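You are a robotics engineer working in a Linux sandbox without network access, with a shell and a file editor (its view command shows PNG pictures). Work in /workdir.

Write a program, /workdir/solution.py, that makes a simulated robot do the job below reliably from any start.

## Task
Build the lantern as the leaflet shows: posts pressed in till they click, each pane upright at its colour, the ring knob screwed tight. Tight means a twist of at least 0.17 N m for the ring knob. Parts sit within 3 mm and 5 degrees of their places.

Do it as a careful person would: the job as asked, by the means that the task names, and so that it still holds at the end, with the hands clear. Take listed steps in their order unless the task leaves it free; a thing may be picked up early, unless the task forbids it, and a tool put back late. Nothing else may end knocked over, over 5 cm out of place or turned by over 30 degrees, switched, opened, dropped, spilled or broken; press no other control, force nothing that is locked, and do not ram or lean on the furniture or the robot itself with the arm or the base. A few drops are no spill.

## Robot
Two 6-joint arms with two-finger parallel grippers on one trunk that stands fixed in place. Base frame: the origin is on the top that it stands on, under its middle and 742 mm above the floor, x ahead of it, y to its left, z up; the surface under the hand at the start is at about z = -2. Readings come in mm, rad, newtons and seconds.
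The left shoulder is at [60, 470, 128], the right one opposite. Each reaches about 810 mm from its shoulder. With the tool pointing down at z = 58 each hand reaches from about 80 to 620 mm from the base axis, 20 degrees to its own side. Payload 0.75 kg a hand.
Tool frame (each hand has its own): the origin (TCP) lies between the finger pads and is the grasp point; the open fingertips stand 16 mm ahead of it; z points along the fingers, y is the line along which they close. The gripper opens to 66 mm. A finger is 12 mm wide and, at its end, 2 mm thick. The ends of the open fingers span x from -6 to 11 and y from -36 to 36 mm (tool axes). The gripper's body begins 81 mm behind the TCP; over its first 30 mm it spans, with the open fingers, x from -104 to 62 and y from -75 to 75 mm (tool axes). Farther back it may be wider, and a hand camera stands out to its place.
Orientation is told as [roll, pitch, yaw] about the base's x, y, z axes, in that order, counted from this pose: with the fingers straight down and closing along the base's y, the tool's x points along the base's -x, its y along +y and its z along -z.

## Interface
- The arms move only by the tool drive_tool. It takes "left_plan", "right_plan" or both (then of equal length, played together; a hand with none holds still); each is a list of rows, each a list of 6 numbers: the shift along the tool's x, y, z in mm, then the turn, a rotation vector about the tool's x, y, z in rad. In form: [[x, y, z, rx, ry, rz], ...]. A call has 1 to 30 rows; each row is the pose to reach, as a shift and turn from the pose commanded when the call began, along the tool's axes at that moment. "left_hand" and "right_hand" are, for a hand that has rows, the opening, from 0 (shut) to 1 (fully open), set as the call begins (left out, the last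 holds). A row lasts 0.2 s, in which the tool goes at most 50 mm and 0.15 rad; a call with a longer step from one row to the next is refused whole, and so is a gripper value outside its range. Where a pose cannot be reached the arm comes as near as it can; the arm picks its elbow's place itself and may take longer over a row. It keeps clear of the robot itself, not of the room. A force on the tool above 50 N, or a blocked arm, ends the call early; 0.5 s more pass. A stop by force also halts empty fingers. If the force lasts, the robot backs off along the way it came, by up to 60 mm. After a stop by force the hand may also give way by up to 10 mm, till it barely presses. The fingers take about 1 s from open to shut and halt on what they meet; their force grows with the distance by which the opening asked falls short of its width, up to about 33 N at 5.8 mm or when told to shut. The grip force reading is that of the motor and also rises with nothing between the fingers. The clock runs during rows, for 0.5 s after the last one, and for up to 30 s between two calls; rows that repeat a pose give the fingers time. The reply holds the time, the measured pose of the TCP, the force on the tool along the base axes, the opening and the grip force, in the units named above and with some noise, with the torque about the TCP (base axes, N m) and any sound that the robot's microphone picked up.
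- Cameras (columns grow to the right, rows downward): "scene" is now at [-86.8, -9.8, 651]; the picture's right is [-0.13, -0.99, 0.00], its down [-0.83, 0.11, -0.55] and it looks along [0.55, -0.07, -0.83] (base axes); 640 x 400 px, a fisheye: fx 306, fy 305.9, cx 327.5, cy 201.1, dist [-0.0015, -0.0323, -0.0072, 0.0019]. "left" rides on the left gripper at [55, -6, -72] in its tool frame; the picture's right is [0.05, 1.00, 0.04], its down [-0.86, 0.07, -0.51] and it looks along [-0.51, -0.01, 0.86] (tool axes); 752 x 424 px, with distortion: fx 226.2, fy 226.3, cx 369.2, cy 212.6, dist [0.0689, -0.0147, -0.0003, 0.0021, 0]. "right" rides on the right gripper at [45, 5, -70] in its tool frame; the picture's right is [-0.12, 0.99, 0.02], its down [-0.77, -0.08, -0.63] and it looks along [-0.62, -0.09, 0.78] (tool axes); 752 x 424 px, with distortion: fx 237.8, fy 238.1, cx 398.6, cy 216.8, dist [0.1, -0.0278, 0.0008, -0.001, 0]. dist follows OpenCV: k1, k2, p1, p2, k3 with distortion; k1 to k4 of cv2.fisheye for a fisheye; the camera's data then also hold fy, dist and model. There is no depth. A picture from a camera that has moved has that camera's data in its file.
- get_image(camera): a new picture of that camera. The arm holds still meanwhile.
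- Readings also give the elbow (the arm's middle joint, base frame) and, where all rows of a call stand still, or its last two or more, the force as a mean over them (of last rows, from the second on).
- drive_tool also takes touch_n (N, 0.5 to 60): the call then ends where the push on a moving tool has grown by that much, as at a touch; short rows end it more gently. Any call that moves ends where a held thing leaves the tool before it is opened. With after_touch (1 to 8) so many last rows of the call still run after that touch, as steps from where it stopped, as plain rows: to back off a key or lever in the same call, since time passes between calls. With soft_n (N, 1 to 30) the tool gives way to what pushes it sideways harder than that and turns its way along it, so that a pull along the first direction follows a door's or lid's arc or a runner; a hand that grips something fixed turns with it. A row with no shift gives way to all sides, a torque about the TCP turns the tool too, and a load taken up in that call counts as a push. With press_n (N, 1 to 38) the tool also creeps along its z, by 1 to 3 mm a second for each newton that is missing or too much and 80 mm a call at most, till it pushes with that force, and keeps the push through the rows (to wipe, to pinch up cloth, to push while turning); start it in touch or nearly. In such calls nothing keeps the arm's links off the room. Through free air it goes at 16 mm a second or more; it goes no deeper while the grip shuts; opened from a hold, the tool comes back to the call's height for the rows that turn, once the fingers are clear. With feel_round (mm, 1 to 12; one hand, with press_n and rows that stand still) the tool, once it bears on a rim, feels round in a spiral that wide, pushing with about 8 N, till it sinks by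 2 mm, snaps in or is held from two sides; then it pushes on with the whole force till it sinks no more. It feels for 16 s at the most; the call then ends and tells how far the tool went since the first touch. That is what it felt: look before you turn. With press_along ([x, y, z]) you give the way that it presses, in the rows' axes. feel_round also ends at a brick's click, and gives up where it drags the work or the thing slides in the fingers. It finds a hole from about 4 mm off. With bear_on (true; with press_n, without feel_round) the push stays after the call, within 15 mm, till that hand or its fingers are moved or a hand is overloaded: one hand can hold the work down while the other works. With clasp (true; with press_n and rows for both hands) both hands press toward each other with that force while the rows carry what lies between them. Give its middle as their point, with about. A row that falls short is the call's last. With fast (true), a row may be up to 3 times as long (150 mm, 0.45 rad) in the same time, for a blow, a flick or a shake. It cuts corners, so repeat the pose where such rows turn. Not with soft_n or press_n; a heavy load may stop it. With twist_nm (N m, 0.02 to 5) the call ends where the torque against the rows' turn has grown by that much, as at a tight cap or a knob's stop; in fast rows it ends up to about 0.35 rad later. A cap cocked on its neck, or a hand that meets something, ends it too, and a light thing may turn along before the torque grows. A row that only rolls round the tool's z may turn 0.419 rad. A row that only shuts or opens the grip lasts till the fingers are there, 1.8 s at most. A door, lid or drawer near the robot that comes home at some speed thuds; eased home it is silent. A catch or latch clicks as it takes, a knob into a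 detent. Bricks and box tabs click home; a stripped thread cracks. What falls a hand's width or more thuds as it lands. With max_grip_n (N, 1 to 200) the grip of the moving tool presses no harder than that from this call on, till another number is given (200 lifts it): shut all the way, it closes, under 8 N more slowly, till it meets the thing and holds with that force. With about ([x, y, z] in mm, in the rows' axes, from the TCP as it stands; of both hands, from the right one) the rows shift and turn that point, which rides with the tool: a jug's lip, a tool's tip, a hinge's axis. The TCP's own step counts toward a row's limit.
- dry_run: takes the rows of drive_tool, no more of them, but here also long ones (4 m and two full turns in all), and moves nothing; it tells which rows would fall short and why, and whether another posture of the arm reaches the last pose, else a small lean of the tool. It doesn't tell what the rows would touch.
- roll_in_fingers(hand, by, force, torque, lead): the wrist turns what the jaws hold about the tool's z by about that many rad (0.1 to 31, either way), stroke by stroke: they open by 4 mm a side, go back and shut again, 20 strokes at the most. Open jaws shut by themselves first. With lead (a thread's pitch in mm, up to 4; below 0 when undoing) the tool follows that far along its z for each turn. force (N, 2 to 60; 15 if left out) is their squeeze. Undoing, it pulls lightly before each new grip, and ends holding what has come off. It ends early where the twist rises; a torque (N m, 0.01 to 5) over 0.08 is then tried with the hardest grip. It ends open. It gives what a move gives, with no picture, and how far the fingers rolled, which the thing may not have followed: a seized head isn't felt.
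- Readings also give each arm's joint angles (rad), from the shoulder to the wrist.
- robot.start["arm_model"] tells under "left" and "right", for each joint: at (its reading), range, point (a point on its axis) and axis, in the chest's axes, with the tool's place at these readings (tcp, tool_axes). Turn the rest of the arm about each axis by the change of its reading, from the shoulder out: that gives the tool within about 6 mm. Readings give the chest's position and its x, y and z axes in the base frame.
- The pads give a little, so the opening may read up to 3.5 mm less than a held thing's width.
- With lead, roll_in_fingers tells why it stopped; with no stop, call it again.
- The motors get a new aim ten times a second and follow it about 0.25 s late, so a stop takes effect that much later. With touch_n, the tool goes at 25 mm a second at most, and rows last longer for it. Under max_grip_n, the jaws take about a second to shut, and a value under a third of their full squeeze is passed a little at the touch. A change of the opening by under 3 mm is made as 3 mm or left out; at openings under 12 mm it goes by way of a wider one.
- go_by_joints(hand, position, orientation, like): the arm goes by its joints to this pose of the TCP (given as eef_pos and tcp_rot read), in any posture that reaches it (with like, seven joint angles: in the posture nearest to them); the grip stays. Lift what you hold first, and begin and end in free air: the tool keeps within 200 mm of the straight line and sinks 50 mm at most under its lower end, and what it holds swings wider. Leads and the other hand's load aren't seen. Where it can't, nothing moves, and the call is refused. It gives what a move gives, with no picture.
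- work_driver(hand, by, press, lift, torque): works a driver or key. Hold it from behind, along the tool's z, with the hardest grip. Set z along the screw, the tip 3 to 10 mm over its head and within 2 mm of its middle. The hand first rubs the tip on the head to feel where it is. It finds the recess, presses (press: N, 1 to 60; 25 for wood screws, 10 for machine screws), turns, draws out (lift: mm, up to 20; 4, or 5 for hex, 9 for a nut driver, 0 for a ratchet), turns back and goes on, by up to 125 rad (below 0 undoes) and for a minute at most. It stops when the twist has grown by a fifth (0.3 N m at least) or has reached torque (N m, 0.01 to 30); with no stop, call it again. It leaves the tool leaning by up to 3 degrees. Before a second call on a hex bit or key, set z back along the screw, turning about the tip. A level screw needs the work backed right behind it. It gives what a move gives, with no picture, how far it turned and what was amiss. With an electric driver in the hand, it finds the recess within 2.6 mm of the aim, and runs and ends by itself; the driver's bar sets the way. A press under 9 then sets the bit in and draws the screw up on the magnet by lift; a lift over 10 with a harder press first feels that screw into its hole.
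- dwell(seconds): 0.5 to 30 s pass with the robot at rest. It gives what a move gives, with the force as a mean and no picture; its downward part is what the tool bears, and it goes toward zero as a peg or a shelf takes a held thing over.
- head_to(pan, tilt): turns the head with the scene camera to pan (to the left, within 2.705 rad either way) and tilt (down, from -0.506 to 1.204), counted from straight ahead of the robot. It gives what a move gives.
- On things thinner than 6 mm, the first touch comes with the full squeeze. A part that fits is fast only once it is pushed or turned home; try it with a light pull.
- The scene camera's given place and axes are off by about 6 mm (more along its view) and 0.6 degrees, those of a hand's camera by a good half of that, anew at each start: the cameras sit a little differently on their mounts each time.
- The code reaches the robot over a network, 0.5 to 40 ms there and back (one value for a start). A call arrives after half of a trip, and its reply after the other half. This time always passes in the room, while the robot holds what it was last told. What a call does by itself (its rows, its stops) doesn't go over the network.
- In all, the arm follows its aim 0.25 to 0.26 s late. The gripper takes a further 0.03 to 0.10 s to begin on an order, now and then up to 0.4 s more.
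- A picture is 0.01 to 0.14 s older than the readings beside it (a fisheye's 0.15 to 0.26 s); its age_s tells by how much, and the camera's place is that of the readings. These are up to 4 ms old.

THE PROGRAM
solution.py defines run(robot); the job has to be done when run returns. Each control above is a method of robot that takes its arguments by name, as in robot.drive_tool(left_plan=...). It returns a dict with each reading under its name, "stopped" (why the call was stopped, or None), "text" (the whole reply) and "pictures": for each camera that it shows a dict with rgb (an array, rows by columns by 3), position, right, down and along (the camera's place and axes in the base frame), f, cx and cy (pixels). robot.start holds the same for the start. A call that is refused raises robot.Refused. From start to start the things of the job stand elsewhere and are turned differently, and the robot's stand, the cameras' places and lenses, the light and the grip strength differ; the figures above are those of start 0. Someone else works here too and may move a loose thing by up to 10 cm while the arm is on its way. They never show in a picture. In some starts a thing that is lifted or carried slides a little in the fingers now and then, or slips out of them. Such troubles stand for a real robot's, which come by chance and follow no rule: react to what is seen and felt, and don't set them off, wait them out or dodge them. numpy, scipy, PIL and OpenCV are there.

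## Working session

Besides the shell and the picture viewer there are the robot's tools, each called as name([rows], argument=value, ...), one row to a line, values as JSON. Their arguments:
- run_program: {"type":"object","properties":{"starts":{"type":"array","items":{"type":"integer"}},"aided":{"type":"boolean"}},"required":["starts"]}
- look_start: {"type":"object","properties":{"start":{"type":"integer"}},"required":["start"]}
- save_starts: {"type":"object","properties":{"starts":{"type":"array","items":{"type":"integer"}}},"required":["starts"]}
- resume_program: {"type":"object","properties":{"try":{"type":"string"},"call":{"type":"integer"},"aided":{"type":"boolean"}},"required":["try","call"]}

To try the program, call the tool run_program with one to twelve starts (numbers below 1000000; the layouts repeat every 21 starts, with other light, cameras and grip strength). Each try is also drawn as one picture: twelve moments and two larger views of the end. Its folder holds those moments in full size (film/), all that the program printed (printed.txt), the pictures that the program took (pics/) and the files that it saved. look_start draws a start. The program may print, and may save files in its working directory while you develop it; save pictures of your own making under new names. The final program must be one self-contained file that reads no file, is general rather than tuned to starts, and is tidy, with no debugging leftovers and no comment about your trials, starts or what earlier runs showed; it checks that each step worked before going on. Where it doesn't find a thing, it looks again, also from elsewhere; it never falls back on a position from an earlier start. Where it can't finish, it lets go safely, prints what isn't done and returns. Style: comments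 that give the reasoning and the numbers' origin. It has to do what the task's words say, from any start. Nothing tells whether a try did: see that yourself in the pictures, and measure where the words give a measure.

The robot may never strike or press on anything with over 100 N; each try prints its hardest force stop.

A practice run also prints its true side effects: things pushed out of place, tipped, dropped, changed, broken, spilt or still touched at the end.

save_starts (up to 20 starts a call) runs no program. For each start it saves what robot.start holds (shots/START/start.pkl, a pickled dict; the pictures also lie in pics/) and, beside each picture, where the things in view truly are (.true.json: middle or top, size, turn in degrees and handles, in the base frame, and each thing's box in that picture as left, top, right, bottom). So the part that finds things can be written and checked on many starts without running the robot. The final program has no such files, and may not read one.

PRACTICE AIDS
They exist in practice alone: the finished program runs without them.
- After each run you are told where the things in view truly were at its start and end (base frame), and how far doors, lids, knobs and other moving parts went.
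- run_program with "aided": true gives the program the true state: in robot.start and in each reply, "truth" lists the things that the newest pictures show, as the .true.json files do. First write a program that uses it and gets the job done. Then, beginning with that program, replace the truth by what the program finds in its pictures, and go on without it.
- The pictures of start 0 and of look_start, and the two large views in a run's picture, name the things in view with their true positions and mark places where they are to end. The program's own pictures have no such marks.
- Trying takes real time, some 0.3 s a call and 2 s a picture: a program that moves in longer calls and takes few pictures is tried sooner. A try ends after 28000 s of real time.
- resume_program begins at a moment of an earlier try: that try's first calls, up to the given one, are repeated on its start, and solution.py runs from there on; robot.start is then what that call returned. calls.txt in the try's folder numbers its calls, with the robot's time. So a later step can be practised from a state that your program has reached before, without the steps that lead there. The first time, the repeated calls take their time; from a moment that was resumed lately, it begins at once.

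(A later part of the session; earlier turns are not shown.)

```bash
cd /workdir && ls && ls dev src runs && cat src/a_geom.py && cat dev/vis0.py
```

```text
dev
pics
runs
shots
solution.py
src
start0
v
dev:
crop.py
ex2.py
ex3.py
exlib.py
mont.py
t1.py
t2.py
t3.py
t4.py
t5.py
t6.py
t7.py
t8.py
vis0.py

runs:
003_start13
004_start0
005_start0
005_start1
005_start12
005_start23
005_start3
005_start5
006_start0
006_start5
007_start5
008_start5
009_start5

src:
a_geom.py
import itertools

import cv2
import numpy as np
from scipy.spatial import ConvexHull
from scipy.spatial.transform import Rotation

# ----------------------------------------------------------------------------
# Poses: 4 x 4 matrices, lengths in mm, angles in rad
# ----------------------------------------------------------------------------

DEG = np.pi / 180
UP = np.array([0.0, 0.0, 1.0])
norm = np.linalg.norm


def unit(v):
    v = np.asarray(v, float)
    return v / np.maximum(norm(v, axis=-1, keepdims=True), 1e-9)


def pose(rotation=None, place=(0, 0, 0)):
    T = np.eye(4)
    if rotation is not None:
        T[:3, :3] = rotation
    T[:3, 3] = place
    return T


def shift(x=0.0, y=0.0, z=0.0):
    return pose(place=(x, y, z))


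def turn(x=0.0, y=0.0, z=0.0):
    """The pose that turns by the rotation vector (x, y, z)."""
    return pose(cv2.Rodrigues(np.array([x, y, z], float))[0])


def inv(T):
    return pose(T[:3, :3].T, -T[:3, :3].T @ T[:3, 3])


def apply(T, points):
    return np.asarray(points, float) @ T[:3, :3].T + T[:3, 3]


def from_six(v):
    """The pose for a shift and a rotation vector."""
    T = turn(*v[3:6])
    T[:3, 3] = v[:3]
    return T


def to_six(T):
    return np.r_[T[:3, 3], Rotation.from_matrix(T[:3, :3]).as_rotvec()]


def gap(A, B):
    """Distance and angle between two poses."""
    v = to_six(inv(A) @ B)
    return norm(v[:3]), norm(v[3:])


def yaw_of(T):
    return np.arctan2(T[1, 0] - T[0, 1], T[0, 0] + T[1, 1])


def tilt_of(T):
    return np.arccos(np.clip(T[2, 2], -1, 1))


def standing(x, y, z, yaw=0.0):
    return shift(x, y, z) @ turn(z=yaw)


def wrap(angle, period=2 * np.pi):
    return (angle + period / 2) % period - period / 2

import sys,pickle; sys.path.insert(0,'/workdir/src')
from a_geom import *
np.set_printoptions(suppress=True,precision=2,linewidth=200)
DOWN=np.diag([-1.,1,-1])
class View:
    def __init__(s,p):
        s.rgb=p['rgb'].astype(np.float32); s.p=p
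        R=np.array([p['right'],p['down'],p['along']]).T; u,_,v=np.linalg.svd(R)
        s.T=pose(u@v,p['position']); s.f=np.array([p['f'],p['fy']]); s.c=np.array([p['cx'],p['cy']]); s.k=p['dist']; s.fish=p['model']=='fisheye'
    def project(s,P):
        z=np.maximum(P[...,2],1e-3); x=P[...,0]/z; y=P[...,1]/z; r2=x*x+y*y; k=s.k
        if s.fish:
            r=np.sqrt(r2)+1e-9; t=np.arctan(r); t2=t*t; g=t*(1+t2*(k[0]+t2*(k[1]+t2*(k[2]+t2*k[3]))))/r; u,v=x*g,y*g
        else:
            q=np.minimum(r2,3.); g=1+q*(k[0]+q*(k[1]+q*k[4]))
            u=x*g+2*k[2]*x*y+k[3]*(r2+2*x*x); v=y*g+k[2]*(r2+2*y*y)+2*k[3]*x*y
        return np.stack([u,v],-1)*s.f+s.c
    def sample(s,uv):
        uv=uv.astype(np.float32); return cv2.remap(s.rgb,uv[...,0],uv[...,1],cv2.INTER_CUBIC,borderMode=cv2.BORDER_REPLICATE)
def load(run,i):
    d=pickle.load(open(f'/workdir/runs/{run}/p{i:03d}.pkl','rb')); c,p=list(d['pictures'].items())[0]
    v=View(p); v.cam=c; v.d=d; L=d['last']; v.tag=d['tag']
    if c!='scene':
        v.tool=pose(Rotation.from_euler('xyz',L[c+'_tcp_rot']).as_matrix()@DOWN,L[c+'_eef_pos']); v.q=np.array(L[c+'_joint angles'])[[0,1,3,4,5,6]]; v.open=L[c+'_opening']
    return v
class M:
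    "edge samples + convex solids"
    def __init__(s): s.P=[];s.D=[];s.S=[];s.G=[];s.g=''
    def line(s,a,b,n):
        a=np.array(a,float);b=np.array(b,float);t=(np.arange(n)+1)/(n+1); s.P+=list(a+t[:,None]*(b-a)); s.D+=[unit(b-a)]*n; s.G+=[s.g]*n
    def poly(s,V,n):
        for i in range(len(V)): s.line(V[i-1],V[i],n[i%len(n)] if hasattr(n,'__len__') else n)
    def circle(s,r,z,n,c=(0,0)):
        for a in np.arange(n)*2*np.pi/n: s.P.append([c[0]+r*np.cos(a),c[1]+r*np.sin(a),z]); s.D.append([-np.sin(a),np.cos(a),0]); s.G.append(s.g)
    def sil(s,r,z0,z1,n,eye,c=(0,0)):
        e=eye[:2]-c; a=np.arctan2(e[1],e[0]); b=np.arccos(min(1,r/norm(e)))
        for t in(a-b,a+b):
            p=c+r*np.array([np.cos(t),np.sin(t)]); s.line([*p,z0],[*p,z1],n)
    def solid(s,V): s.S.append(np.array(V,float))
    def vis(s,eye,eps=.15):
        P=np.array(s.P); ok=np.ones(len(P),bool)
        for V in s.S:
            E=ConvexHull(V).equations; a=P@E[:,:3].T+E[:,3]+eps; b=(eye-P)@E[:,:3].T; b=np.where(abs(b)<1e-9,1e-9,b); t=-a/b
            ok&=np.maximum(np.where(b<0,t,-9).max(1),0)>=np.minimum(np.where(b>0,t,9).min(1),1)
        return ok
def sq(hx,hy,z,c=(0,0)): return np.array([[c[0]+a*hx,c[1]+b*hy,z] for a,b in((1,1),(-1,1),(-1,-1),(1,-1))])
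def circ(r,z,c=(0,0),n=24): a=np.arange(n)*2*np.pi/n; return np.c_[c[0]+r*np.cos(a),c[1]+r*np.sin(a),np.full(n,z)]
def geo(v,T,m):
    P=np.array(m.P);D=np.array(m.D);uv=v.project(apply(T,P)); t=unit(v.project(apply(T,P+.1*D))-uv); n=np.c_[-t[:,1],t[:,0]]
    H,W=v.rgb.shape[:2]; ok=m.vis(inv(T)[:3,3])&(uv[:,0]>3)&(uv[:,1]>3)&(uv[:,0]<W-4)&(uv[:,1]<H-4)&(apply(T,P)[:,2]>5)
    if hasattr(v,'mask'):
        i=np.clip(uv.round().astype(int),0,[W-1,H-1]); ok&=~v.mask[i[:,1],i[:,0]]
    return uv,t,n,ok
def edges(v,uv,t,n,R):
    d=np.arange(-R-1,R+1.01,.5); pr=sum(v.sample(uv[:,None]+d[None,:,None]*n[:,None]+k*t[:,None]) for k in(-1,0,1))/3
    g=norm(pr[:,2:]-pr[:,:-2],axis=2); d=d[1:-1]
    pk=(g[:,1:-1]>=g[:,:-2])&(g[:,1:-1]>g[:,2:]); sc=pk*np.sqrt(g[:,1:-1])*np.exp(-.5*(d[1:-1]/R)**2); i=sc.argmax(1)+1; r=np.arange(len(g))
    a,b,c=g[r,i-1],g[r,i],g[r,i+1]; off=d[i]+.25*(a-c)/np.minimum(a-2*b+c,-1e-6)
    return off,b*pk.any(1)
def coarse(v,T,m,R=40):
    g=cv2.GaussianBlur(v.rgb,(0,0),1.2); gx=cv2.Sobel(g,-1,1,0)/8; gy=cv2.Sobel(g,-1,0,1)/8
    e=(gx*gx+gy*gy).sum(2)+30; A=cv2.GaussianBlur((gx*gx-gy*gy).sum(2)/e,(0,0),1.5);B=cv2.GaussianBlur(2*(gx*gy).sum(2)/e,(0,0),1.5)
    uv,t,n,ok=geo(v,T,m); P=apply(T,np.array(m.P))[ok];n=n[ok]; best=(-1e9,)
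    W=np.array(list(itertools.product(np.arange(-8,8,.5),np.arange(-8,8,.5),np.arange(-6,6.1,1.5))))*DEG
    Rs=Rotation.from_rotvec(W).as_matrix(); uv=v.project(np.einsum('kij,nj->kni',Rs,P)).astype(np.float32)
    sc=(cv2.remap(A,uv[...,0],uv[...,1],1)*(n[:,0]**2-n[:,1]**2)+cv2.remap(B,uv[...,0],uv[...,1],1)*2*n[:,0]*n[:,1]).sum(1)
    return pose(Rs[sc.argmax()])@T
def bundle(views,Ts,make,par,free,Rs=(8,5,3,2,2,1.5),fixed=False,prior=(30,.2),psig=3.):
    par=dict(par);Ts=list(Ts);K=len(free);N=len(views)
    for R in Rs:
        Hh=np.zeros((K+6*N,)*2);gg=np.zeros(K+6*N);st=[]
        for j,v in enumerate(views):
            T=Ts[j];eye=inv(T)[:3,3];m=make(par,eye,v);uv,t,n,ok=geo(v,T,m);uv,t,n=uv[ok],t[ok],n[ok];P=np.array(m.P)[ok]
            off,g=edges(v,uv,t,n,R); w=np.minimum(g/25,1)**2/(1+(off/(R*.35))**2)**2
            J=np.zeros((len(P),K+6*N))
            for k,nm in enumerate(free):
                e=.01; J[:,k]=((v.project(apply(T,np.array(make({**par,nm:par[nm]+e},eye,v).P)[ok]))-uv)*n).sum(1)/e
            for k in range(6):
                e=np.zeros(6);e[k]=1e-4; J[:,K+6*(0 if fixed else j)+k]=((v.project(apply(T@from_six(e),P))-uv)*n).sum(1)/1e-4
            Hh+=J.T@(J*w[:,None]);gg+=J.T@(w*off);st.append((len(P),int((abs(off[g>6])<.7).sum()),round(float(np.sqrt((w*off**2).sum()/w.sum())),2)))
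        Hh+=np.diag(1/np.r_[[psig]*K,([prior[0]]*3+[prior[1]]*3)*N]**2); x=np.linalg.solve(Hh,gg)
        for k,nm in enumerate(free): par[nm]+=x[k]
        for j in range(N): Ts[j]=Ts[j]@from_six(x[K+6*(0 if fixed else j):][:6])
    return Ts,par,st
def draw(v,T,m,k=2,crop=True,size=(500,400)):
    uv,t,n,ok=geo(v,T,m); uv=uv[ok]
    lo,hi=uv.min(0)-8,uv.max(0)+8; c=(lo+hi)/2; k=min(np.array(size)/(hi-lo))
    A=np.array([[-k,0,size[0]/2+k*c[0]],[0,-k,size[1]/2+k*c[1]]]); im=cv2.warpAffine((255*(v.rgb[...,::-1]/255)**.7).astype(np.uint8),A,size,flags=cv2.INTER_CUBIC)
    for p in uv: cv2.circle(im,tuple(np.round((A[:,:2]@p+A[:,2])*16).astype(int)),16,(255,0,255),-1,cv2.LINE_AA,4)
    return im
def grid(ims,cols=3,name='a'):
    ims=list(ims)
    while len(ims)%cols: ims.append(ims[0]*0)
    cv2.imwrite(f'/workdir/v/{name}.png',np.vstack([np.hstack(ims[r:r+cols]) for r in range(0,len(ims),cols)]))
def scaled(m,s):
    m.P=np.array(m.P)*s; m.S=[V*s for V in m.S]; return m
BASE=dict(s=144/156,h=78,t=24,sl=36,si=67,so=78.3,sd=14,c=60,k=5,ro=26,ri=22,rh=10,sz=.3)
def base(p,eye,v=None):
    m=M();h=p['h'];m.poly(sq(h,h,0),16);m.solid(np.r_[sq(h,h,0),sq(h,h,-p['t'])]);m.poly(sq(h,h,-p['t']),8)
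    for i in range(4):
        R=turn(z=i*np.pi/2);L=p['sl'];z=p['sz']
        m.poly(apply(R,[[p['si'],L,z],[p['si'],-L,z],[p['so'],-L,z],[p['so'],L,z]]),[3,10])
        m.line(*apply(R,[[p['so'],-L,-p['sd']],[p['so'],L,-p['sd']]]),8)
        for y in(-L,L): m.line(*apply(R,[[p['so'],y,0],[p['so'],y,-p['sd']]]),3)
        m.poly(apply(R,sq(p['k'],p['k'],0,(p['c'],p['c']))),3)
    m.circle(p['ro'],p['rh'],36);m.circle(p['ri'],p['rh'],36)
    return scaled(m,p['s'])
def omap(v,sig):
    g=cv2.GaussianBlur(v.rgb,(0,0),.8); gx=cv2.Sobel(g,-1,1,0)/8; gy=cv2.Sobel(g,-1,0,1)/8
    e=(gx*gx+gy*gy).sum(2)+60
    return cv2.GaussianBlur(np.dstack([(gx*gx-gy*gy).sum(2)/e,2*(gx*gy).sum(2)/e]),(0,0),sig)
def coarse(v,T,m,sig=(12,12,12,.05,.05,.05),N=6000):
    rng=np.random.default_rng(0)
    uv,t,n,ok=geo(v,T,m); P=np.array(m.P)[ok];n=n[ok]; o=np.c_[n[:,0]**2-n[:,1]**2,2*n[:,0]*n[:,1]]
    X=rng.normal(size=(N,6))*sig
    for k,(b,f) in enumerate([(4,.3),(3,.2),(2.5,.15),(2,.1),(1.5,.06),(1,.04),(1,0)]):
        Q=np.einsum('kij,nj->kni',Rotation.from_rotvec(X[:,3:]).as_matrix(),P)+X[:,None,:3]; uv=v.project(apply(T,Q)).astype(np.float32)
        sc=(cv2.remap(omap(v,b),uv[...,0],uv[...,1],1)*o).sum((1,2)); top=X[np.argsort(-sc)[:30]]
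        X=np.r_[top,np.repeat(top,50,0)+rng.normal(size=(1500,6))*sig*f*np.array([1,1,1.5,2,2,2])]
    return T@from_six(top[0])
```

```bash
cd /workdir && cat dev/ex2.py && cat dev/ex3.py && cat dev/mont.py dev/crop.py && wc solution.py && tail -80 solution.py
```

```text
import pickle,time
np.set_printoptions(suppress=True,precision=2,linewidth=200)
DOWN=pose(np.diag([-1.,1,-1]))
LO=np.array([-3.054,-1.815,.035,-3.054,-1.832,-3.054]);HI=np.array([3.054,1.221,3.106,3.054,2.199,3.054])
SG={'left':-1,'right':1}
def frames(h,q):
    g=SG[h];T=shift(60,-470*g,128);out=[]
    for A in(turn(z=g*q[0]),turn(y=q[1]),shift(59.55,0,300)@turn(y=q[2]),shift(z=300)@turn(z=g*q[3]),turn(y=q[4]),turn(z=g*q[5]),shift(z=199.75)):
        T=T@A;out.append(T)
    return out
def fk(h,q): return frames(h,q)[-1]
def ik(h,T,near):
    g=SG[h];w=apply(T,[0,0,-199.75])-[60,-470*g,128];a=np.arctan2(w[1],w[0]);r=np.hypot(w[0],w[1]);d=np.hypot(r,w[2]);L=np.hypot(59.55,300);b=np.arctan2(59.55,300)
    c=(d*d-L*L-300**2)/(600*L)
    if abs(c)>.985: return None
    e=np.arccos(c);q2=np.arctan2(r,w[2])-np.arctan2(300*np.sin(e),L+300*np.cos(e))-b;q3=e+b
    R=(inv(turn(z=a)@turn(y=q2+q3))@T)[:3,:3];S=[]
    for s in(1,-1):
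        q=np.array([g*a,q2,q3,g*np.arctan2(s*R[1,2],s*R[0,2]),s*np.arccos(np.clip(R[2,2],-1,1)),g*np.arctan2(s*R[2,1],-s*R[2,0])])
        S.append(q)
    q=S[0] if near is None else min(S,key=lambda q:norm(q-near))
    return q if (q>LO+.05).all() and (q<HI-.05).all() else None
def tool(p,yaw,pitch=0,roll=0): return shift(*p)@turn(z=yaw*DEG)@turn(y=-pitch*DEG)@DOWN@turn(z=roll*DEG)
class Bot:
    def __init__(s,robot):
        s.r=robot; s.last=robot.start; s.cmd={h:s.read(h) for h in SG}; s.qc={h:s.q(h) for h in SG}; s.log=[]; s.n=0; s.tag=''
        s.truth={t['name']:t for t in robot.start.get('truth',[])}
    def read(s,h): return pose(Rotation.from_euler('xyz',s.last[h+'_tcp_rot']).as_matrix(),s.last[h+'_eef_pos'])@DOWN
    def q(s,h): return np.array(s.last[h+'_joint angles'])[[0,1,3,4,5,6]]
    def call(s,name,**k):
        o=getattr(s.r,name)(**k)
        if 'left_eef_pos' in o: s.last=o
        return o
    def rec(s,h): s.log.append(dict(tag=s.tag,h=h,qc=s.qc[h].copy(),cmd=s.cmd[h],read=s.read(h),q=s.q(h),o={k:v for k,v in s.last.items() if k not in('pictures',)},n=s.n))
    def path(s,h,Q,**k):
        for i in range(0,len(Q),30):
            C=Q[i:i+30];rows=[[float(x) for x in to_six(inv(s.cmd[h])@fk(h,q))] for q in C]
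            kk=dict(k)
            if 'hand' in kk: kk[h+'_hand']=kk.pop('hand')
            o=s.call('drive_tool',**{h+'_plan':rows},**kk); s.cmd[h]=fk(h,C[-1]); s.qc[h]=C[-1]
        s.rec(h)
        if o['stopped'] or gap(s.read(h),s.cmd[h])[0]>25: print('!!',s.tag,s.cmd[h][:3,3],o['text'])
        return o
    def joints(s,h,q,**k):
        q0=s.qc[h];n=1
        while True:
            Q=[q0+(q-q0)*i/n for i in range(n+1)];G=np.array([gap(fk(h,a),fk(h,b)) for a,b in zip(Q,Q[1:])])
            if G[:,0].max()<35 and G[:,1].max()<.14: break
            n+=1
        return s.path(h,Q[1:],**k)
    def line(s,h,T,step=30,hold=0,**k):
        v=to_six(inv(s.cmd[h])@T);n=int(max(1,np.ceil(norm(v[:3])/step),np.ceil(norm(v[3:])/.13)));Q=[s.qc[h]]
        for i in range(n): Q.append(ik(h,s.cmd[h]@from_six(v*(i+1)/n),Q[-1]))
        return s.path(h,Q[1:]+[Q[-1]]*hold,**k)
    def go(s,h,T):
        q=ik(h,T,None)
        o=s.call('go_by_joints',hand=h,position=list(map(float,T[:3,3])),orientation=list(map(float,Rotation.from_matrix((T@DOWN)[:3,:3]).as_euler('xyz'))),like=list(map(float,np.insert(q,2,0))))
        s.cmd[h]=T;s.qc[h]=q;s.rec(h);return o
    def pic(s,c,tag=None):
        o=s.call('get_image',camera=c)
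        d=dict(o); d['tag']=tag or s.tag; d['cmd']=dict(s.cmd); d['qc']=dict(s.qc); d['last']={k:v for k,v in s.last.items() if k!='pictures'}
        pickle.dump(d,open('p%03d.pkl'%s.n,'wb')); s.n+=1
        s.truth.update({t['name']:t for t in o.get('truth',[])})
        return o
    def save(s): pickle.dump(s.log,open('log.pkl','wb'))
    def park(s,h):
        T=s.cmd[h].copy();T[2,3]=max(T[2,3],235)
        if ik(h,T,s.qc[h]) is not None: s.joints(h,ik(h,T,s.qc[h]))
        s.joints(h,ik(h,tool([300,-470*SG[h],300],0),None))
CAL={'left': [4.01, 14.97, 2.81, 32.0, -60.51, -52.56, -0.2, -1.93, 9.55, 5.04, 0.86, 1.01, -2.8, -3.9, 4.52, 5.9, -0.09, 0.11, -0.0, -11.77, -0.16, -4.47, 4.79, 0.09, -8.87, -6.52, -0.0], 'right': [20.13, 3.86, -4.07, -57.19, -5.96, 60.02, -0.15, 0.15, 3.43, 3.79, -1.06, 0.91, 1.88, 4.11, -4.12, 0.62, -0.02, 0.04, -0.04, 3.49, 4.11, -1.15, 1.63, 1.64, -5.62, -1.89, 0.02]}

U=np.array([1,1,1,1e-3,1e-3,1e-3]);AX=[2,1,1,2,1,2]
def jac(h,q,p):
    F=frames(h,q);g=SG[h];A=np.array([F[i][:3,AX[i]]*(g if AX[i]==2 else 1) for i in range(6)]);return np.array([np.cross(A[i],p-F[i][:3,3]) for i in range(6)]).T,A.T
def grav(h,q):
    F=frames(h,q);t=np.zeros(6)
    for k,m,c in[(1,.8,(15,0,200)),(2,.35,(0,0,100)),(3,.4,(0,0,-50)),(5,.8,(0,0,75))]:
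        t[:k+1]+=-jac(h,q,apply(F[k],c))[0][2,:k+1]*m*9.81e-3
    return t
def true(h,T):
    x=np.array(CAL[h]);q=ik(h,T,None);S=shift(60,-470*SG[h],128)
    return S@from_six(x[21:27]*U)@inv(S)@fk(h,q+1e-3*(x[:6]+np.r_[0,x[6:10],0]*grav(h,q)))
def untrue(h,T):
    R=T
    for i in range(4): R=R@inv(true(h,R))@T
    return R
class Bot2(Bot):
    def to(s,h,T,**k): return s.joints(h,ik(h,untrue(h,T),None)-[0,.011,.008,0,0,0],**k)
    def lin(s,h,T,**k): return s.line(h,fk(h,ik(h,untrue(h,T),None)-[0,.011,.008,0,0,0]),**k)
    def wait(s,h,n=2,**k): return s.path(h,[s.qc[h]]*n,**k)
    def fine(s,h,T,pt=(0,0,0),tol=.6,n=12):
        qt=ik(h,untrue(h,T),None);sg=np.sign(ik(h,untrue(h,shift(z=-5)@T),None)-qt);play=np.array([.008,.026,.022,.013,.013,.013])
        qc=qt-[0,.011,.008,0,0,0]+sg*play*.4
        for i in range(n):
            s.path(h,[qc-sg*play,qc-sg*play,qc-sg*play*.4,qc-sg*play*.1,qc,qc,qc]);A=true(h,s.read(h));e=apply(A,pt)-apply(T,pt)
            if norm(e[:2])<tol and abs(e[2])<2: break
            qc=qc+(qt-ik(h,s.read(h),None))*(1 if i==0 else .5)
        print('fine',i+1,e,to_six(A@inv(T))[3:]/DEG)
    def look(s,h,p,dist,yaw,tilt,roll=0):
        T=tool([0,0,0],yaw,tilt-16 if roll==0 else tilt+16,roll);T[:3,3]=p-T[:3,:3]@(np.array([50,0,-71])+dist*np.array([-np.sin(16*DEG),0,np.cos(16*DEG)]))
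        try: s.to(h,T)
        except Exception as e: print('no look',p,dist,yaw,tilt);return
        s.wait(h);s.pic(h);print('pic',s.n-1,s.tag,h)
    def show(s,h):
        o=s.last;print(s.tag,true(h,s.read(h))[:3,3],o[h+'_contact_force'],o[h+'_wrist_torque'],o[h+'_opening'],o[h+'_grip_force'],{k:v for k,v in o.items() if k not in s.r.start and 'allow' not in k})
import sys,pickle,cv2,numpy as np
run=sys.argv[1]; ids=[int(x) for x in sys.argv[2].split(',')]; cols=int(sys.argv[3]) if len(sys.argv)>3 else 2
ims=[]
for i in ids:
    d=pickle.load(open(f'{run}/p{i:03d}.pkl','rb')); c,p=list(d['pictures'].items())[0]
    im=p['rgb'][:,:,::-1]
    if c!='scene': im=im[::-1,::-1]
    im=cv2.resize(np.ascontiguousarray(im),(752,424)); cv2.putText(im,str(i),(5,25),0,.8,(0,255,255),2); ims.append(im)
while len(ims)%cols: ims.append(ims[0]*0)
cv2.imwrite(sys.argv[4] if len(sys.argv)>4 else 'v/a.png',np.vstack([np.hstack(ims[r:r+cols]) for r in range(0,len(ims),cols)]))
import sys,pickle,cv2,numpy as np
# usage: crop.py run cols id:x,y,w ...   (coords in flipped picture)
run=sys.argv[1]; cols=int(sys.argv[2]); ims=[]
for a in sys.argv[3:]:
    i,r=a.split(':'); x,y,w=map(int,r.split(','))
    d=pickle.load(open(f'{run}/p{int(i):03d}.pkl','rb')); c,p=list(d['pictures'].items())[0]
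    im=p['rgb'][:,:,::-1]
    if c!='scene': im=im[::-1,::-1]
    k=450/w; M=np.array([[k,0,225-k*x],[0,k,175-k*y]])
    im=cv2.warpAffine(np.ascontiguousarray(im),M,(450,350),flags=cv2.INTER_CUBIC); im=(255*(im/255.)**.7).astype(np.uint8); cv2.putText(im,i,(5,25),0,.8,(0,255,255),2); ims.append(im)
while len(ims)%cols: ims.append(ims[0]*0)
cv2.imwrite('v/a.png',np.vstack([np.hstack(ims[r:r+cols]) for r in range(0,len(ims),cols)]))
  226   681 10797 solution.py
        s.joints(h,ik(h,tool([300,-470*SG[h],300],0),None))
CAL={'left': [4.01, 14.97, 2.81, 32.0, -60.51, -52.56, -0.2, -1.93, 9.55, 5.04, 0.86, 1.01, -2.8, -3.9, 4.52, 5.9, -0.09, 0.11, -0.0, -11.77, -0.16, -4.47, 4.79, 0.09, -8.87, -6.52, -0.0], 'right': [20.13, 3.86, -4.07, -57.19, -5.96, 60.02, -0.15, 0.15, 3.43, 3.79, -1.06, 0.91, 1.88, 4.11, -4.12, 0.62, -0.02, 0.04, -0.04, 3.49, 4.11, -1.15, 1.63, 1.64, -5.62, -1.89, 0.02]}

U=np.array([1,1,1,1e-3,1e-3,1e-3]);AX=[2,1,1,2,1,2]
def jac(h,q,p):
    F=frames(h,q);g=SG[h];A=np.array([F[i][:3,AX[i]]*(g if AX[i]==2 else 1) for i in range(6)]);return np.array([np.cross(A[i],p-F[i][:3,3]) for i in range(6)]).T,A.T
def grav(h,q):
    F=frames(h,q);t=np.zeros(6)
    for k,m,c in[(1,.8,(15,0,200)),(2,.35,(0,0,100)),(3,.4,(0,0,-50)),(5,.8,(0,0,75))]:
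        t[:k+1]+=-jac(h,q,apply(F[k],c))[0][2,:k+1]*m*9.81e-3
    return t
def true(h,T):
    x=np.array(CAL[h]);q=ik(h,T,None);S=shift(60,-470*SG[h],128)
    return S@from_six(x[21:27]*U)@inv(S)@fk(h,q+1e-3*(x[:6]+np.r_[0,x[6:10],0]*grav(h,q)))
def untrue(h,T):
    R=T
    for i in range(4): R=R@inv(true(h,R))@T
    return R
class Bot2(Bot):
    def to(s,h,T,**k): return s.joints(h,ik(h,untrue(h,T),None)-[0,.011,.008,0,0,0],**k)
    def lin(s,h,T,**k): return s.line(h,fk(h,ik(h,untrue(h,T),None)-[0,.011,.008,0,0,0]),**k)
    def wait(s,h,n=2,**k): return s.path(h,[s.qc[h]]*n,**k)
    def fine(s,h,T,pt=(0,0,0),tol=.6,n=12):
        qt=ik(h,untrue(h,T),None);sg=np.sign(ik(h,untrue(h,shift(z=-5)@T),None)-qt);play=np.array([.008,.026,.022,.013,.013,.013])
        qc=qt-[0,.011,.008,0,0,0]+sg*play*.4
        for i in range(n):
            s.path(h,[qc-sg*play,qc-sg*play,qc-sg*play*.4,qc-sg*play*.1,qc,qc,qc]);A=true(h,s.read(h));e=apply(A,pt)-apply(T,pt)
            if norm(e[:2])<tol and abs(e[2])<2: break
            qc=qc+(qt-ik(h,s.read(h),None))*(1 if i==0 else .5)
        print('fine',i+1,e,to_six(A@inv(T))[3:]/DEG)
    def look(s,h,p,dist,yaw,tilt,roll=0):
        T=tool([0,0,0],yaw,tilt-16 if roll==0 else tilt+16,roll);T[:3,3]=p-T[:3,:3]@(np.array([50,0,-71])+dist*np.array([-np.sin(16*DEG),0,np.cos(16*DEG)]))
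        try: s.to(h,T)
        except Exception as e: print('no look',p,dist,yaw,tilt);return
        s.wait(h);s.pic(h);print('pic',s.n-1,s.tag,h)
    def show(s,h):
        o=s.last;print(s.tag,true(h,s.read(h))[:3,3],o[h+'_contact_force'],o[h+'_wrist_torque'],o[h+'_opening'],o[h+'_grip_force'],{k:v for k,v in o.items() if k not in s.r.start and 'allow' not in k})
def run(robot):
  b=Bot2(robot);L,R='left','right';s=147/156;z0=-7
  try:
    for h in SG: b.park(h); b.go(h,tool([300,-470*SG[h],310],0))
    b.tag='gripper';b.to(L,tool([230,80,200],-70));b.wait(L)
    b.look(R,np.array([230,80,270]),260,80,85)
    b.to(L,tool([230,80,200],0));b.wait(L);b.pic(R)
    b.look(R,np.array([230,80,205]),150,85,80)
    b.to(L,tool([230,80,200],-90),hand=.3);b.wait(L);b.pic(R)
    b.park(R)
    b.tag='post';P=standing(397,125,z0+10*s,10*DEG);G=tool([0,0,135*s],0,30)
    b.to(L,shift(z=100)@P@G,hand=.6);b.lin(L,shift(z=10)@P@G);b.fine(L,P@G,tol=1);b.pic(L);b.wait(L,6,hand=0);b.show(L);b.pic(L)
    for i in range(10): b.line(L,shift(z=4)@b.cmd[L]);b.show(L)
    b.line(L,shift(-60,0,60)@b.cmd[L])
    B=standing(201,-107,z0+24*s,3*DEG);S=B@standing(60*s,60*s,0,-90*DEG)
    b.to(L,shift(z=70)@S@G);b.wait(L);b.pic(L);print(b.truth['corner post'])
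    b.to(R,tool([220,-250,250],80))
    for a in[(130,80,60),(130,80,90),(130,45,90),(220,80,75)]: b.look(R,S[:3,3]+[0,0,78],*a)
    o=b.pic('scene');print([t for t in o['truth'] if t['name']=='corner post'],(true(L,b.read(L))@inv(G)@shift(z=87*s))[:3,2:].T)
    b.look(R,S[:3,3],150,60,65)
    b.lin(L,shift(z=12)@S@G);b.fine(L,shift(z=6)@S@G,pt=inv(G)[:3,3],tol=.5);b.pic(L);b.pic(R)
    for i in range(16):
        o=b.line(L,shift(z=-2.5)@b.cmd[L]);b.show(L)
        if i%3==2:b.pic(R)
        if o[L+'_contact_force'][2]>14:break
    o=b.wait(L,5,press_n=30,feel_round=4,press_along=list(map(float,-b.cmd[L][2,:3])));b.show(L);b.pic(R)
    b.wait(L,5,hand=.6);b.show(L);b.pic(R)
    b.line(L,shift(z=80)@b.cmd[L]);b.pic(R);b.park(L);b.go(L,tool([300,470,310],0))
    b.tag='frame';F=standing(270,265,z0,9*DEG);G=tool([0,64*s,18.5],0)
    b.to(L,shift(z=60)@F@G);b.lin(L,shift(z=10)@F@G);b.fine(L,F@G,tol=1);b.pic(L);b.wait(L,6,hand=0);b.show(L)
    b.line(L,shift(z=200)@b.cmd[L]);b.show(L);b.pic(L)
    b.to(L,standing(200,90,260)@G);b.wait(L);b.show(L)
    b.to(R,tool([150,-250,150],80))
    for a in[(230,90,110),(230,85,90),(230,85,65)]: b.look(R,np.array([200,90,260]),*a)
    print(b.truth['top frame'])
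    b.to(L,shift(z=200)@F@G);b.lin(L,F@G);b.wait(L,5,hand=.7);b.lin(L,shift(z=200)@F@G)
    b.park(R);b.tag='roof';F=standing(339,-587,z0,-21*DEG);G=tool([0,0,66*s],0)
    b.look(R,F[:3,3]+[0,0,30],170,-21,60)
    b.to(R,shift(z=60)@F@G);b.lin(R,shift(z=10)@F@G);b.fine(R,F@G,tol=1);b.pic(R);b.wait(R,6,hand=0);b.show(R)
    b.line(R,shift(z=200)@b.cmd[R]);b.show(R);b.pic(R);b.to(R,standing(200,-80,215,90*DEG)@G);b.wait(R)
    for a in[(230,-85,108),(230,-85,90),(230,-60,100),(230,-85,60)]: b.look(L,np.array([200,-80,225]),*a)
    print(b.truth['copper roof'])
  finally: b.save()
```

```bash
cd /workdir && python dev/mont.py runs/009_start5 0,1,2,3,6,7 2 && ls runs/009_start5 | head -50 | tr '\n' ' '
```

```text
calls.txt film film.png log.pkl p000.pkl p001.pkl p002.pkl p003.pkl p004.pkl p005.pkl p006.pkl p007.pkl p008.pkl p009.pkl p010.pkl p011.pkl p012.pkl p013.pkl p014.pkl p015.pkl p016.pkl p017.pkl p018.pkl p019.pkl p020.pkl p021.pkl p022.pkl p023.pkl p024.pkl p025.pkl p026.pkl pics printed.txt solution.py 
```

View /workdir/v/a.png

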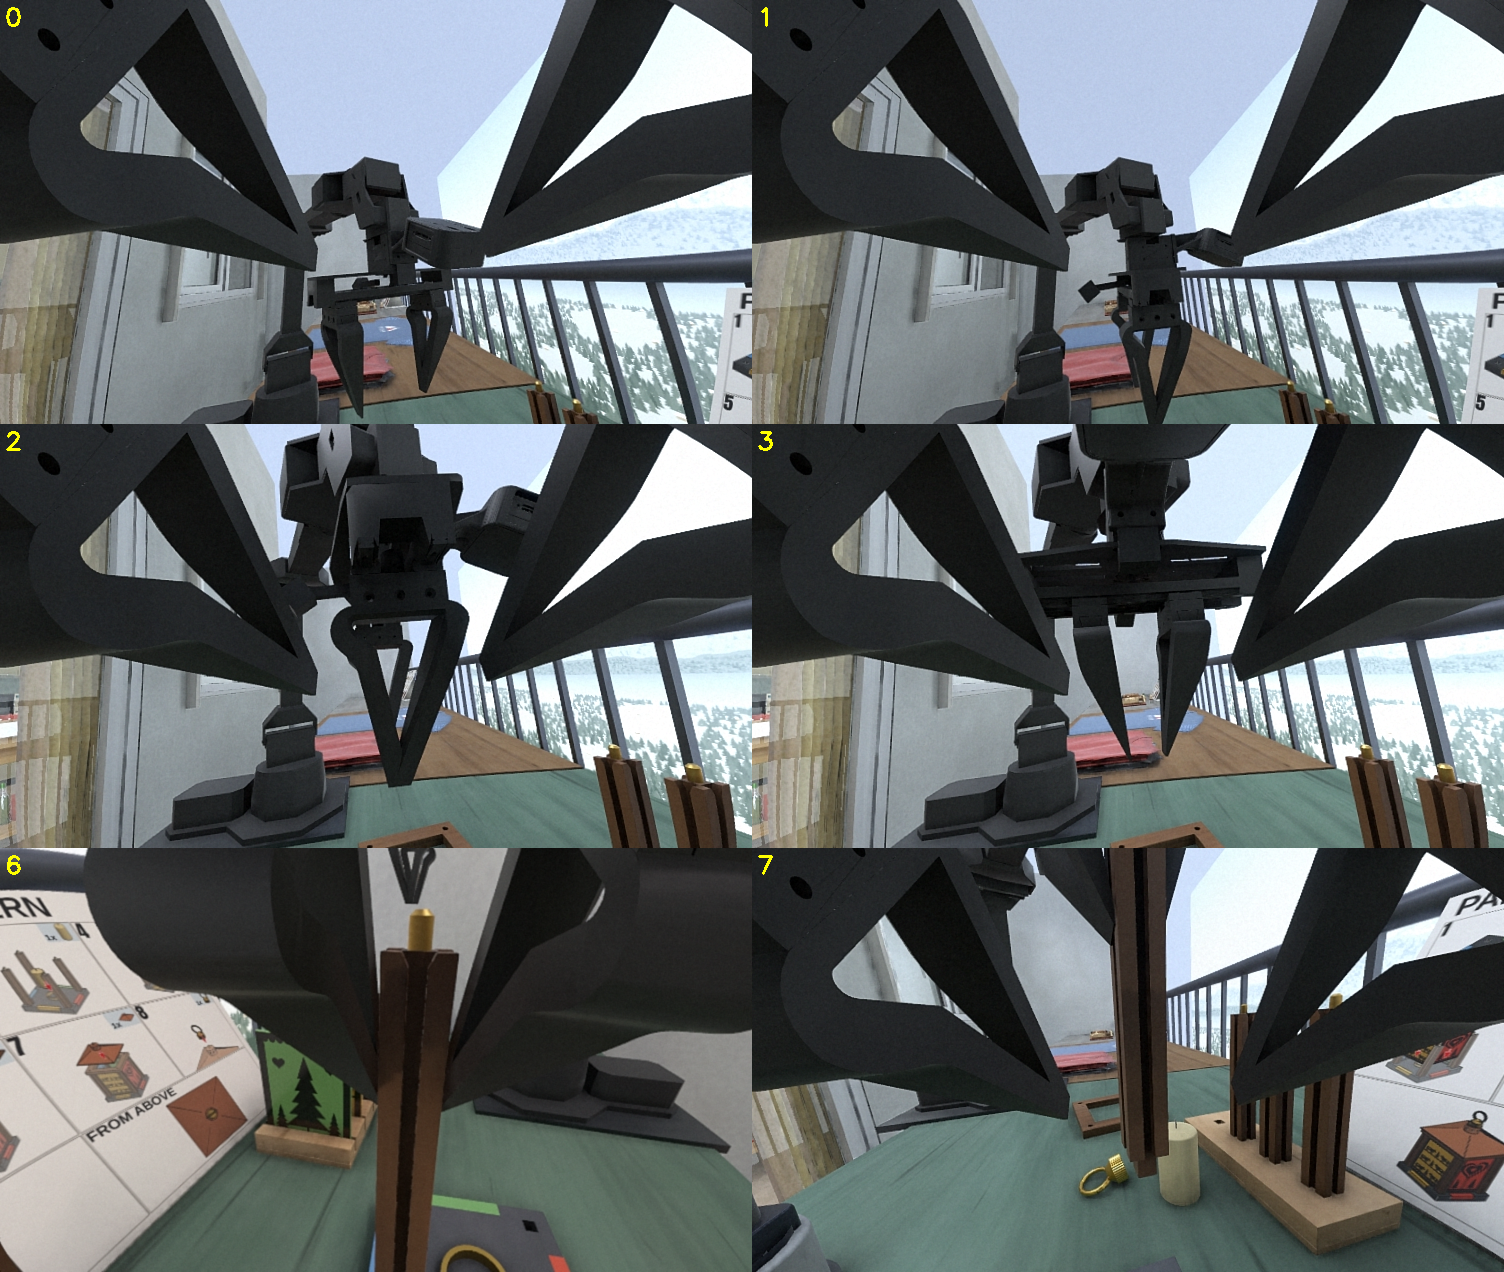

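View /workdir/start0/pics/000_scene.png

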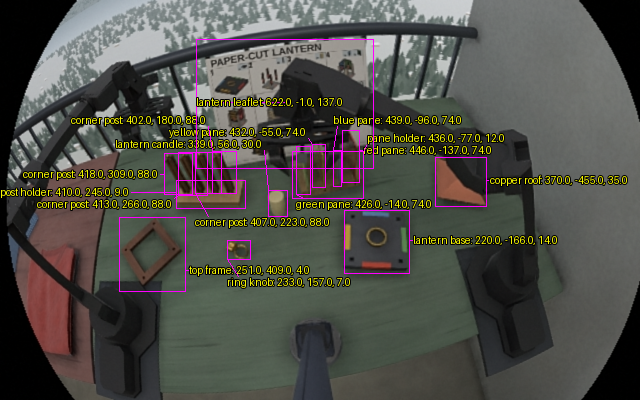

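```bash
cd /workdir && python dev/mont.py runs/009_start5 8,4,21,22 2 v/b.png && python dev/crop.py runs/009_start5 3 7:393,310,70 8:395,320,110 6:420,100,120
```

```text
(no output)
```

View /workdir/v/a.png

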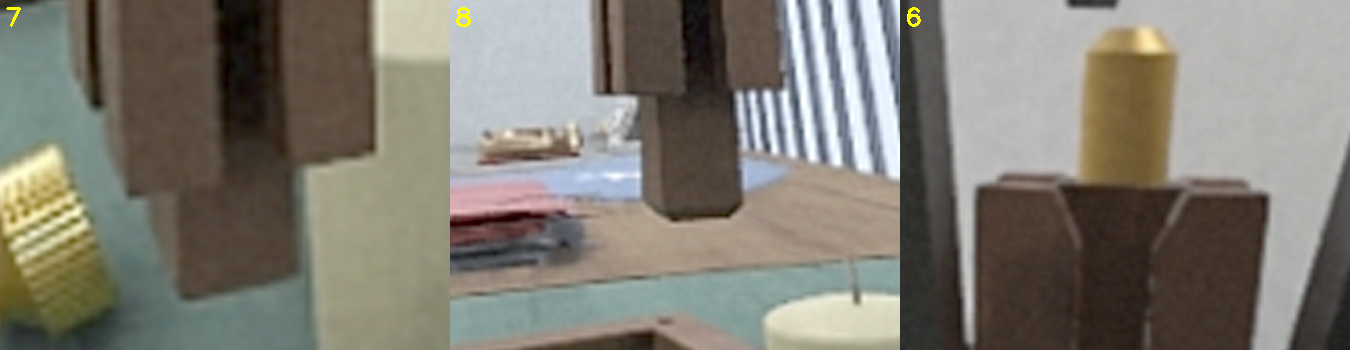

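View /workdir/v/b.png

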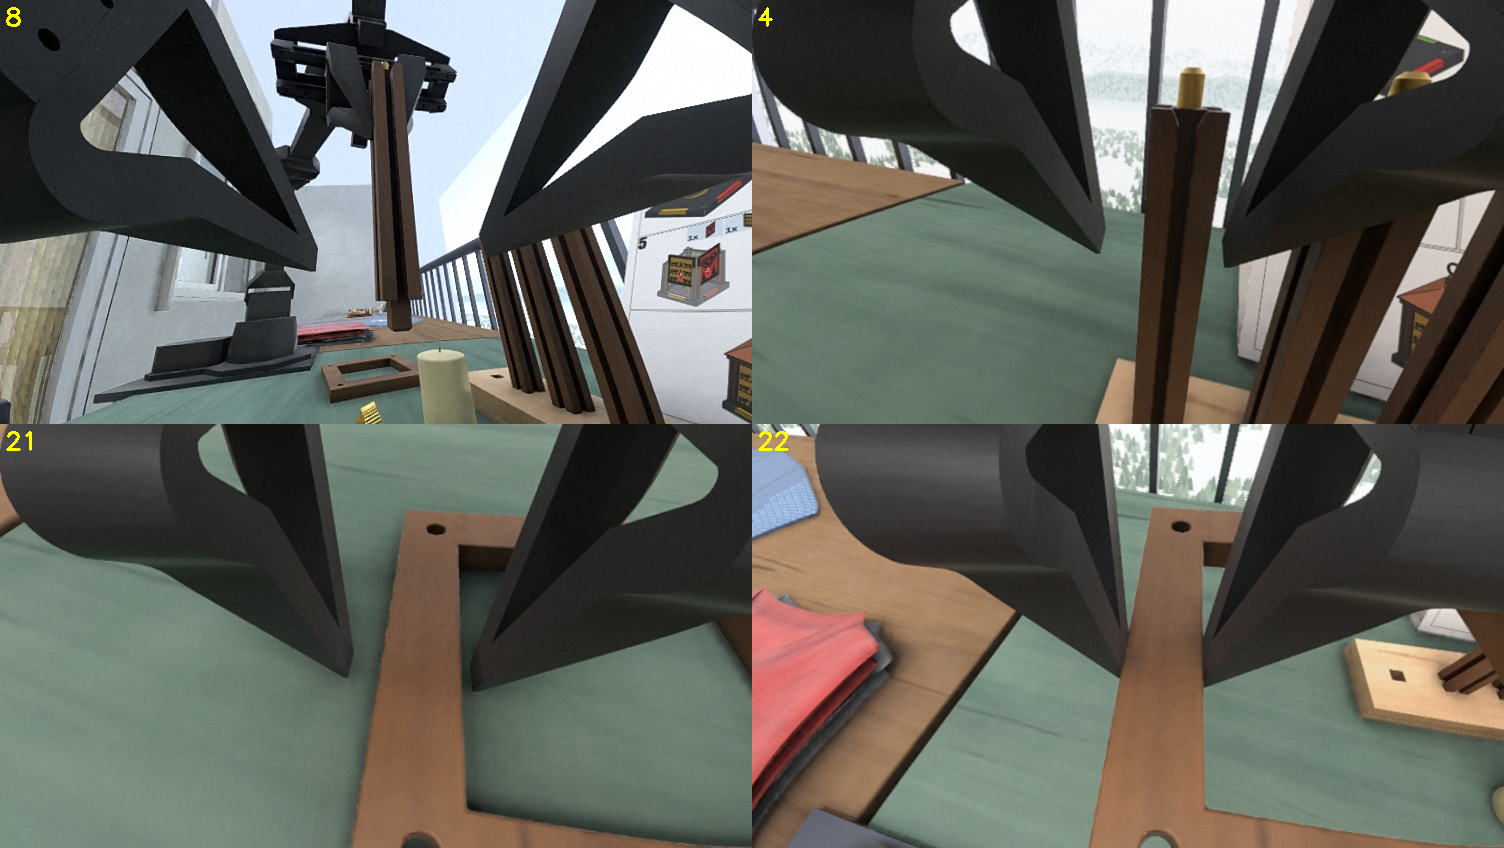

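```bash
cd /workdir && python dev/mont.py runs/004_start0 10,12,13,15,26,28 2 v/b.png
```

```text
(no output)
```

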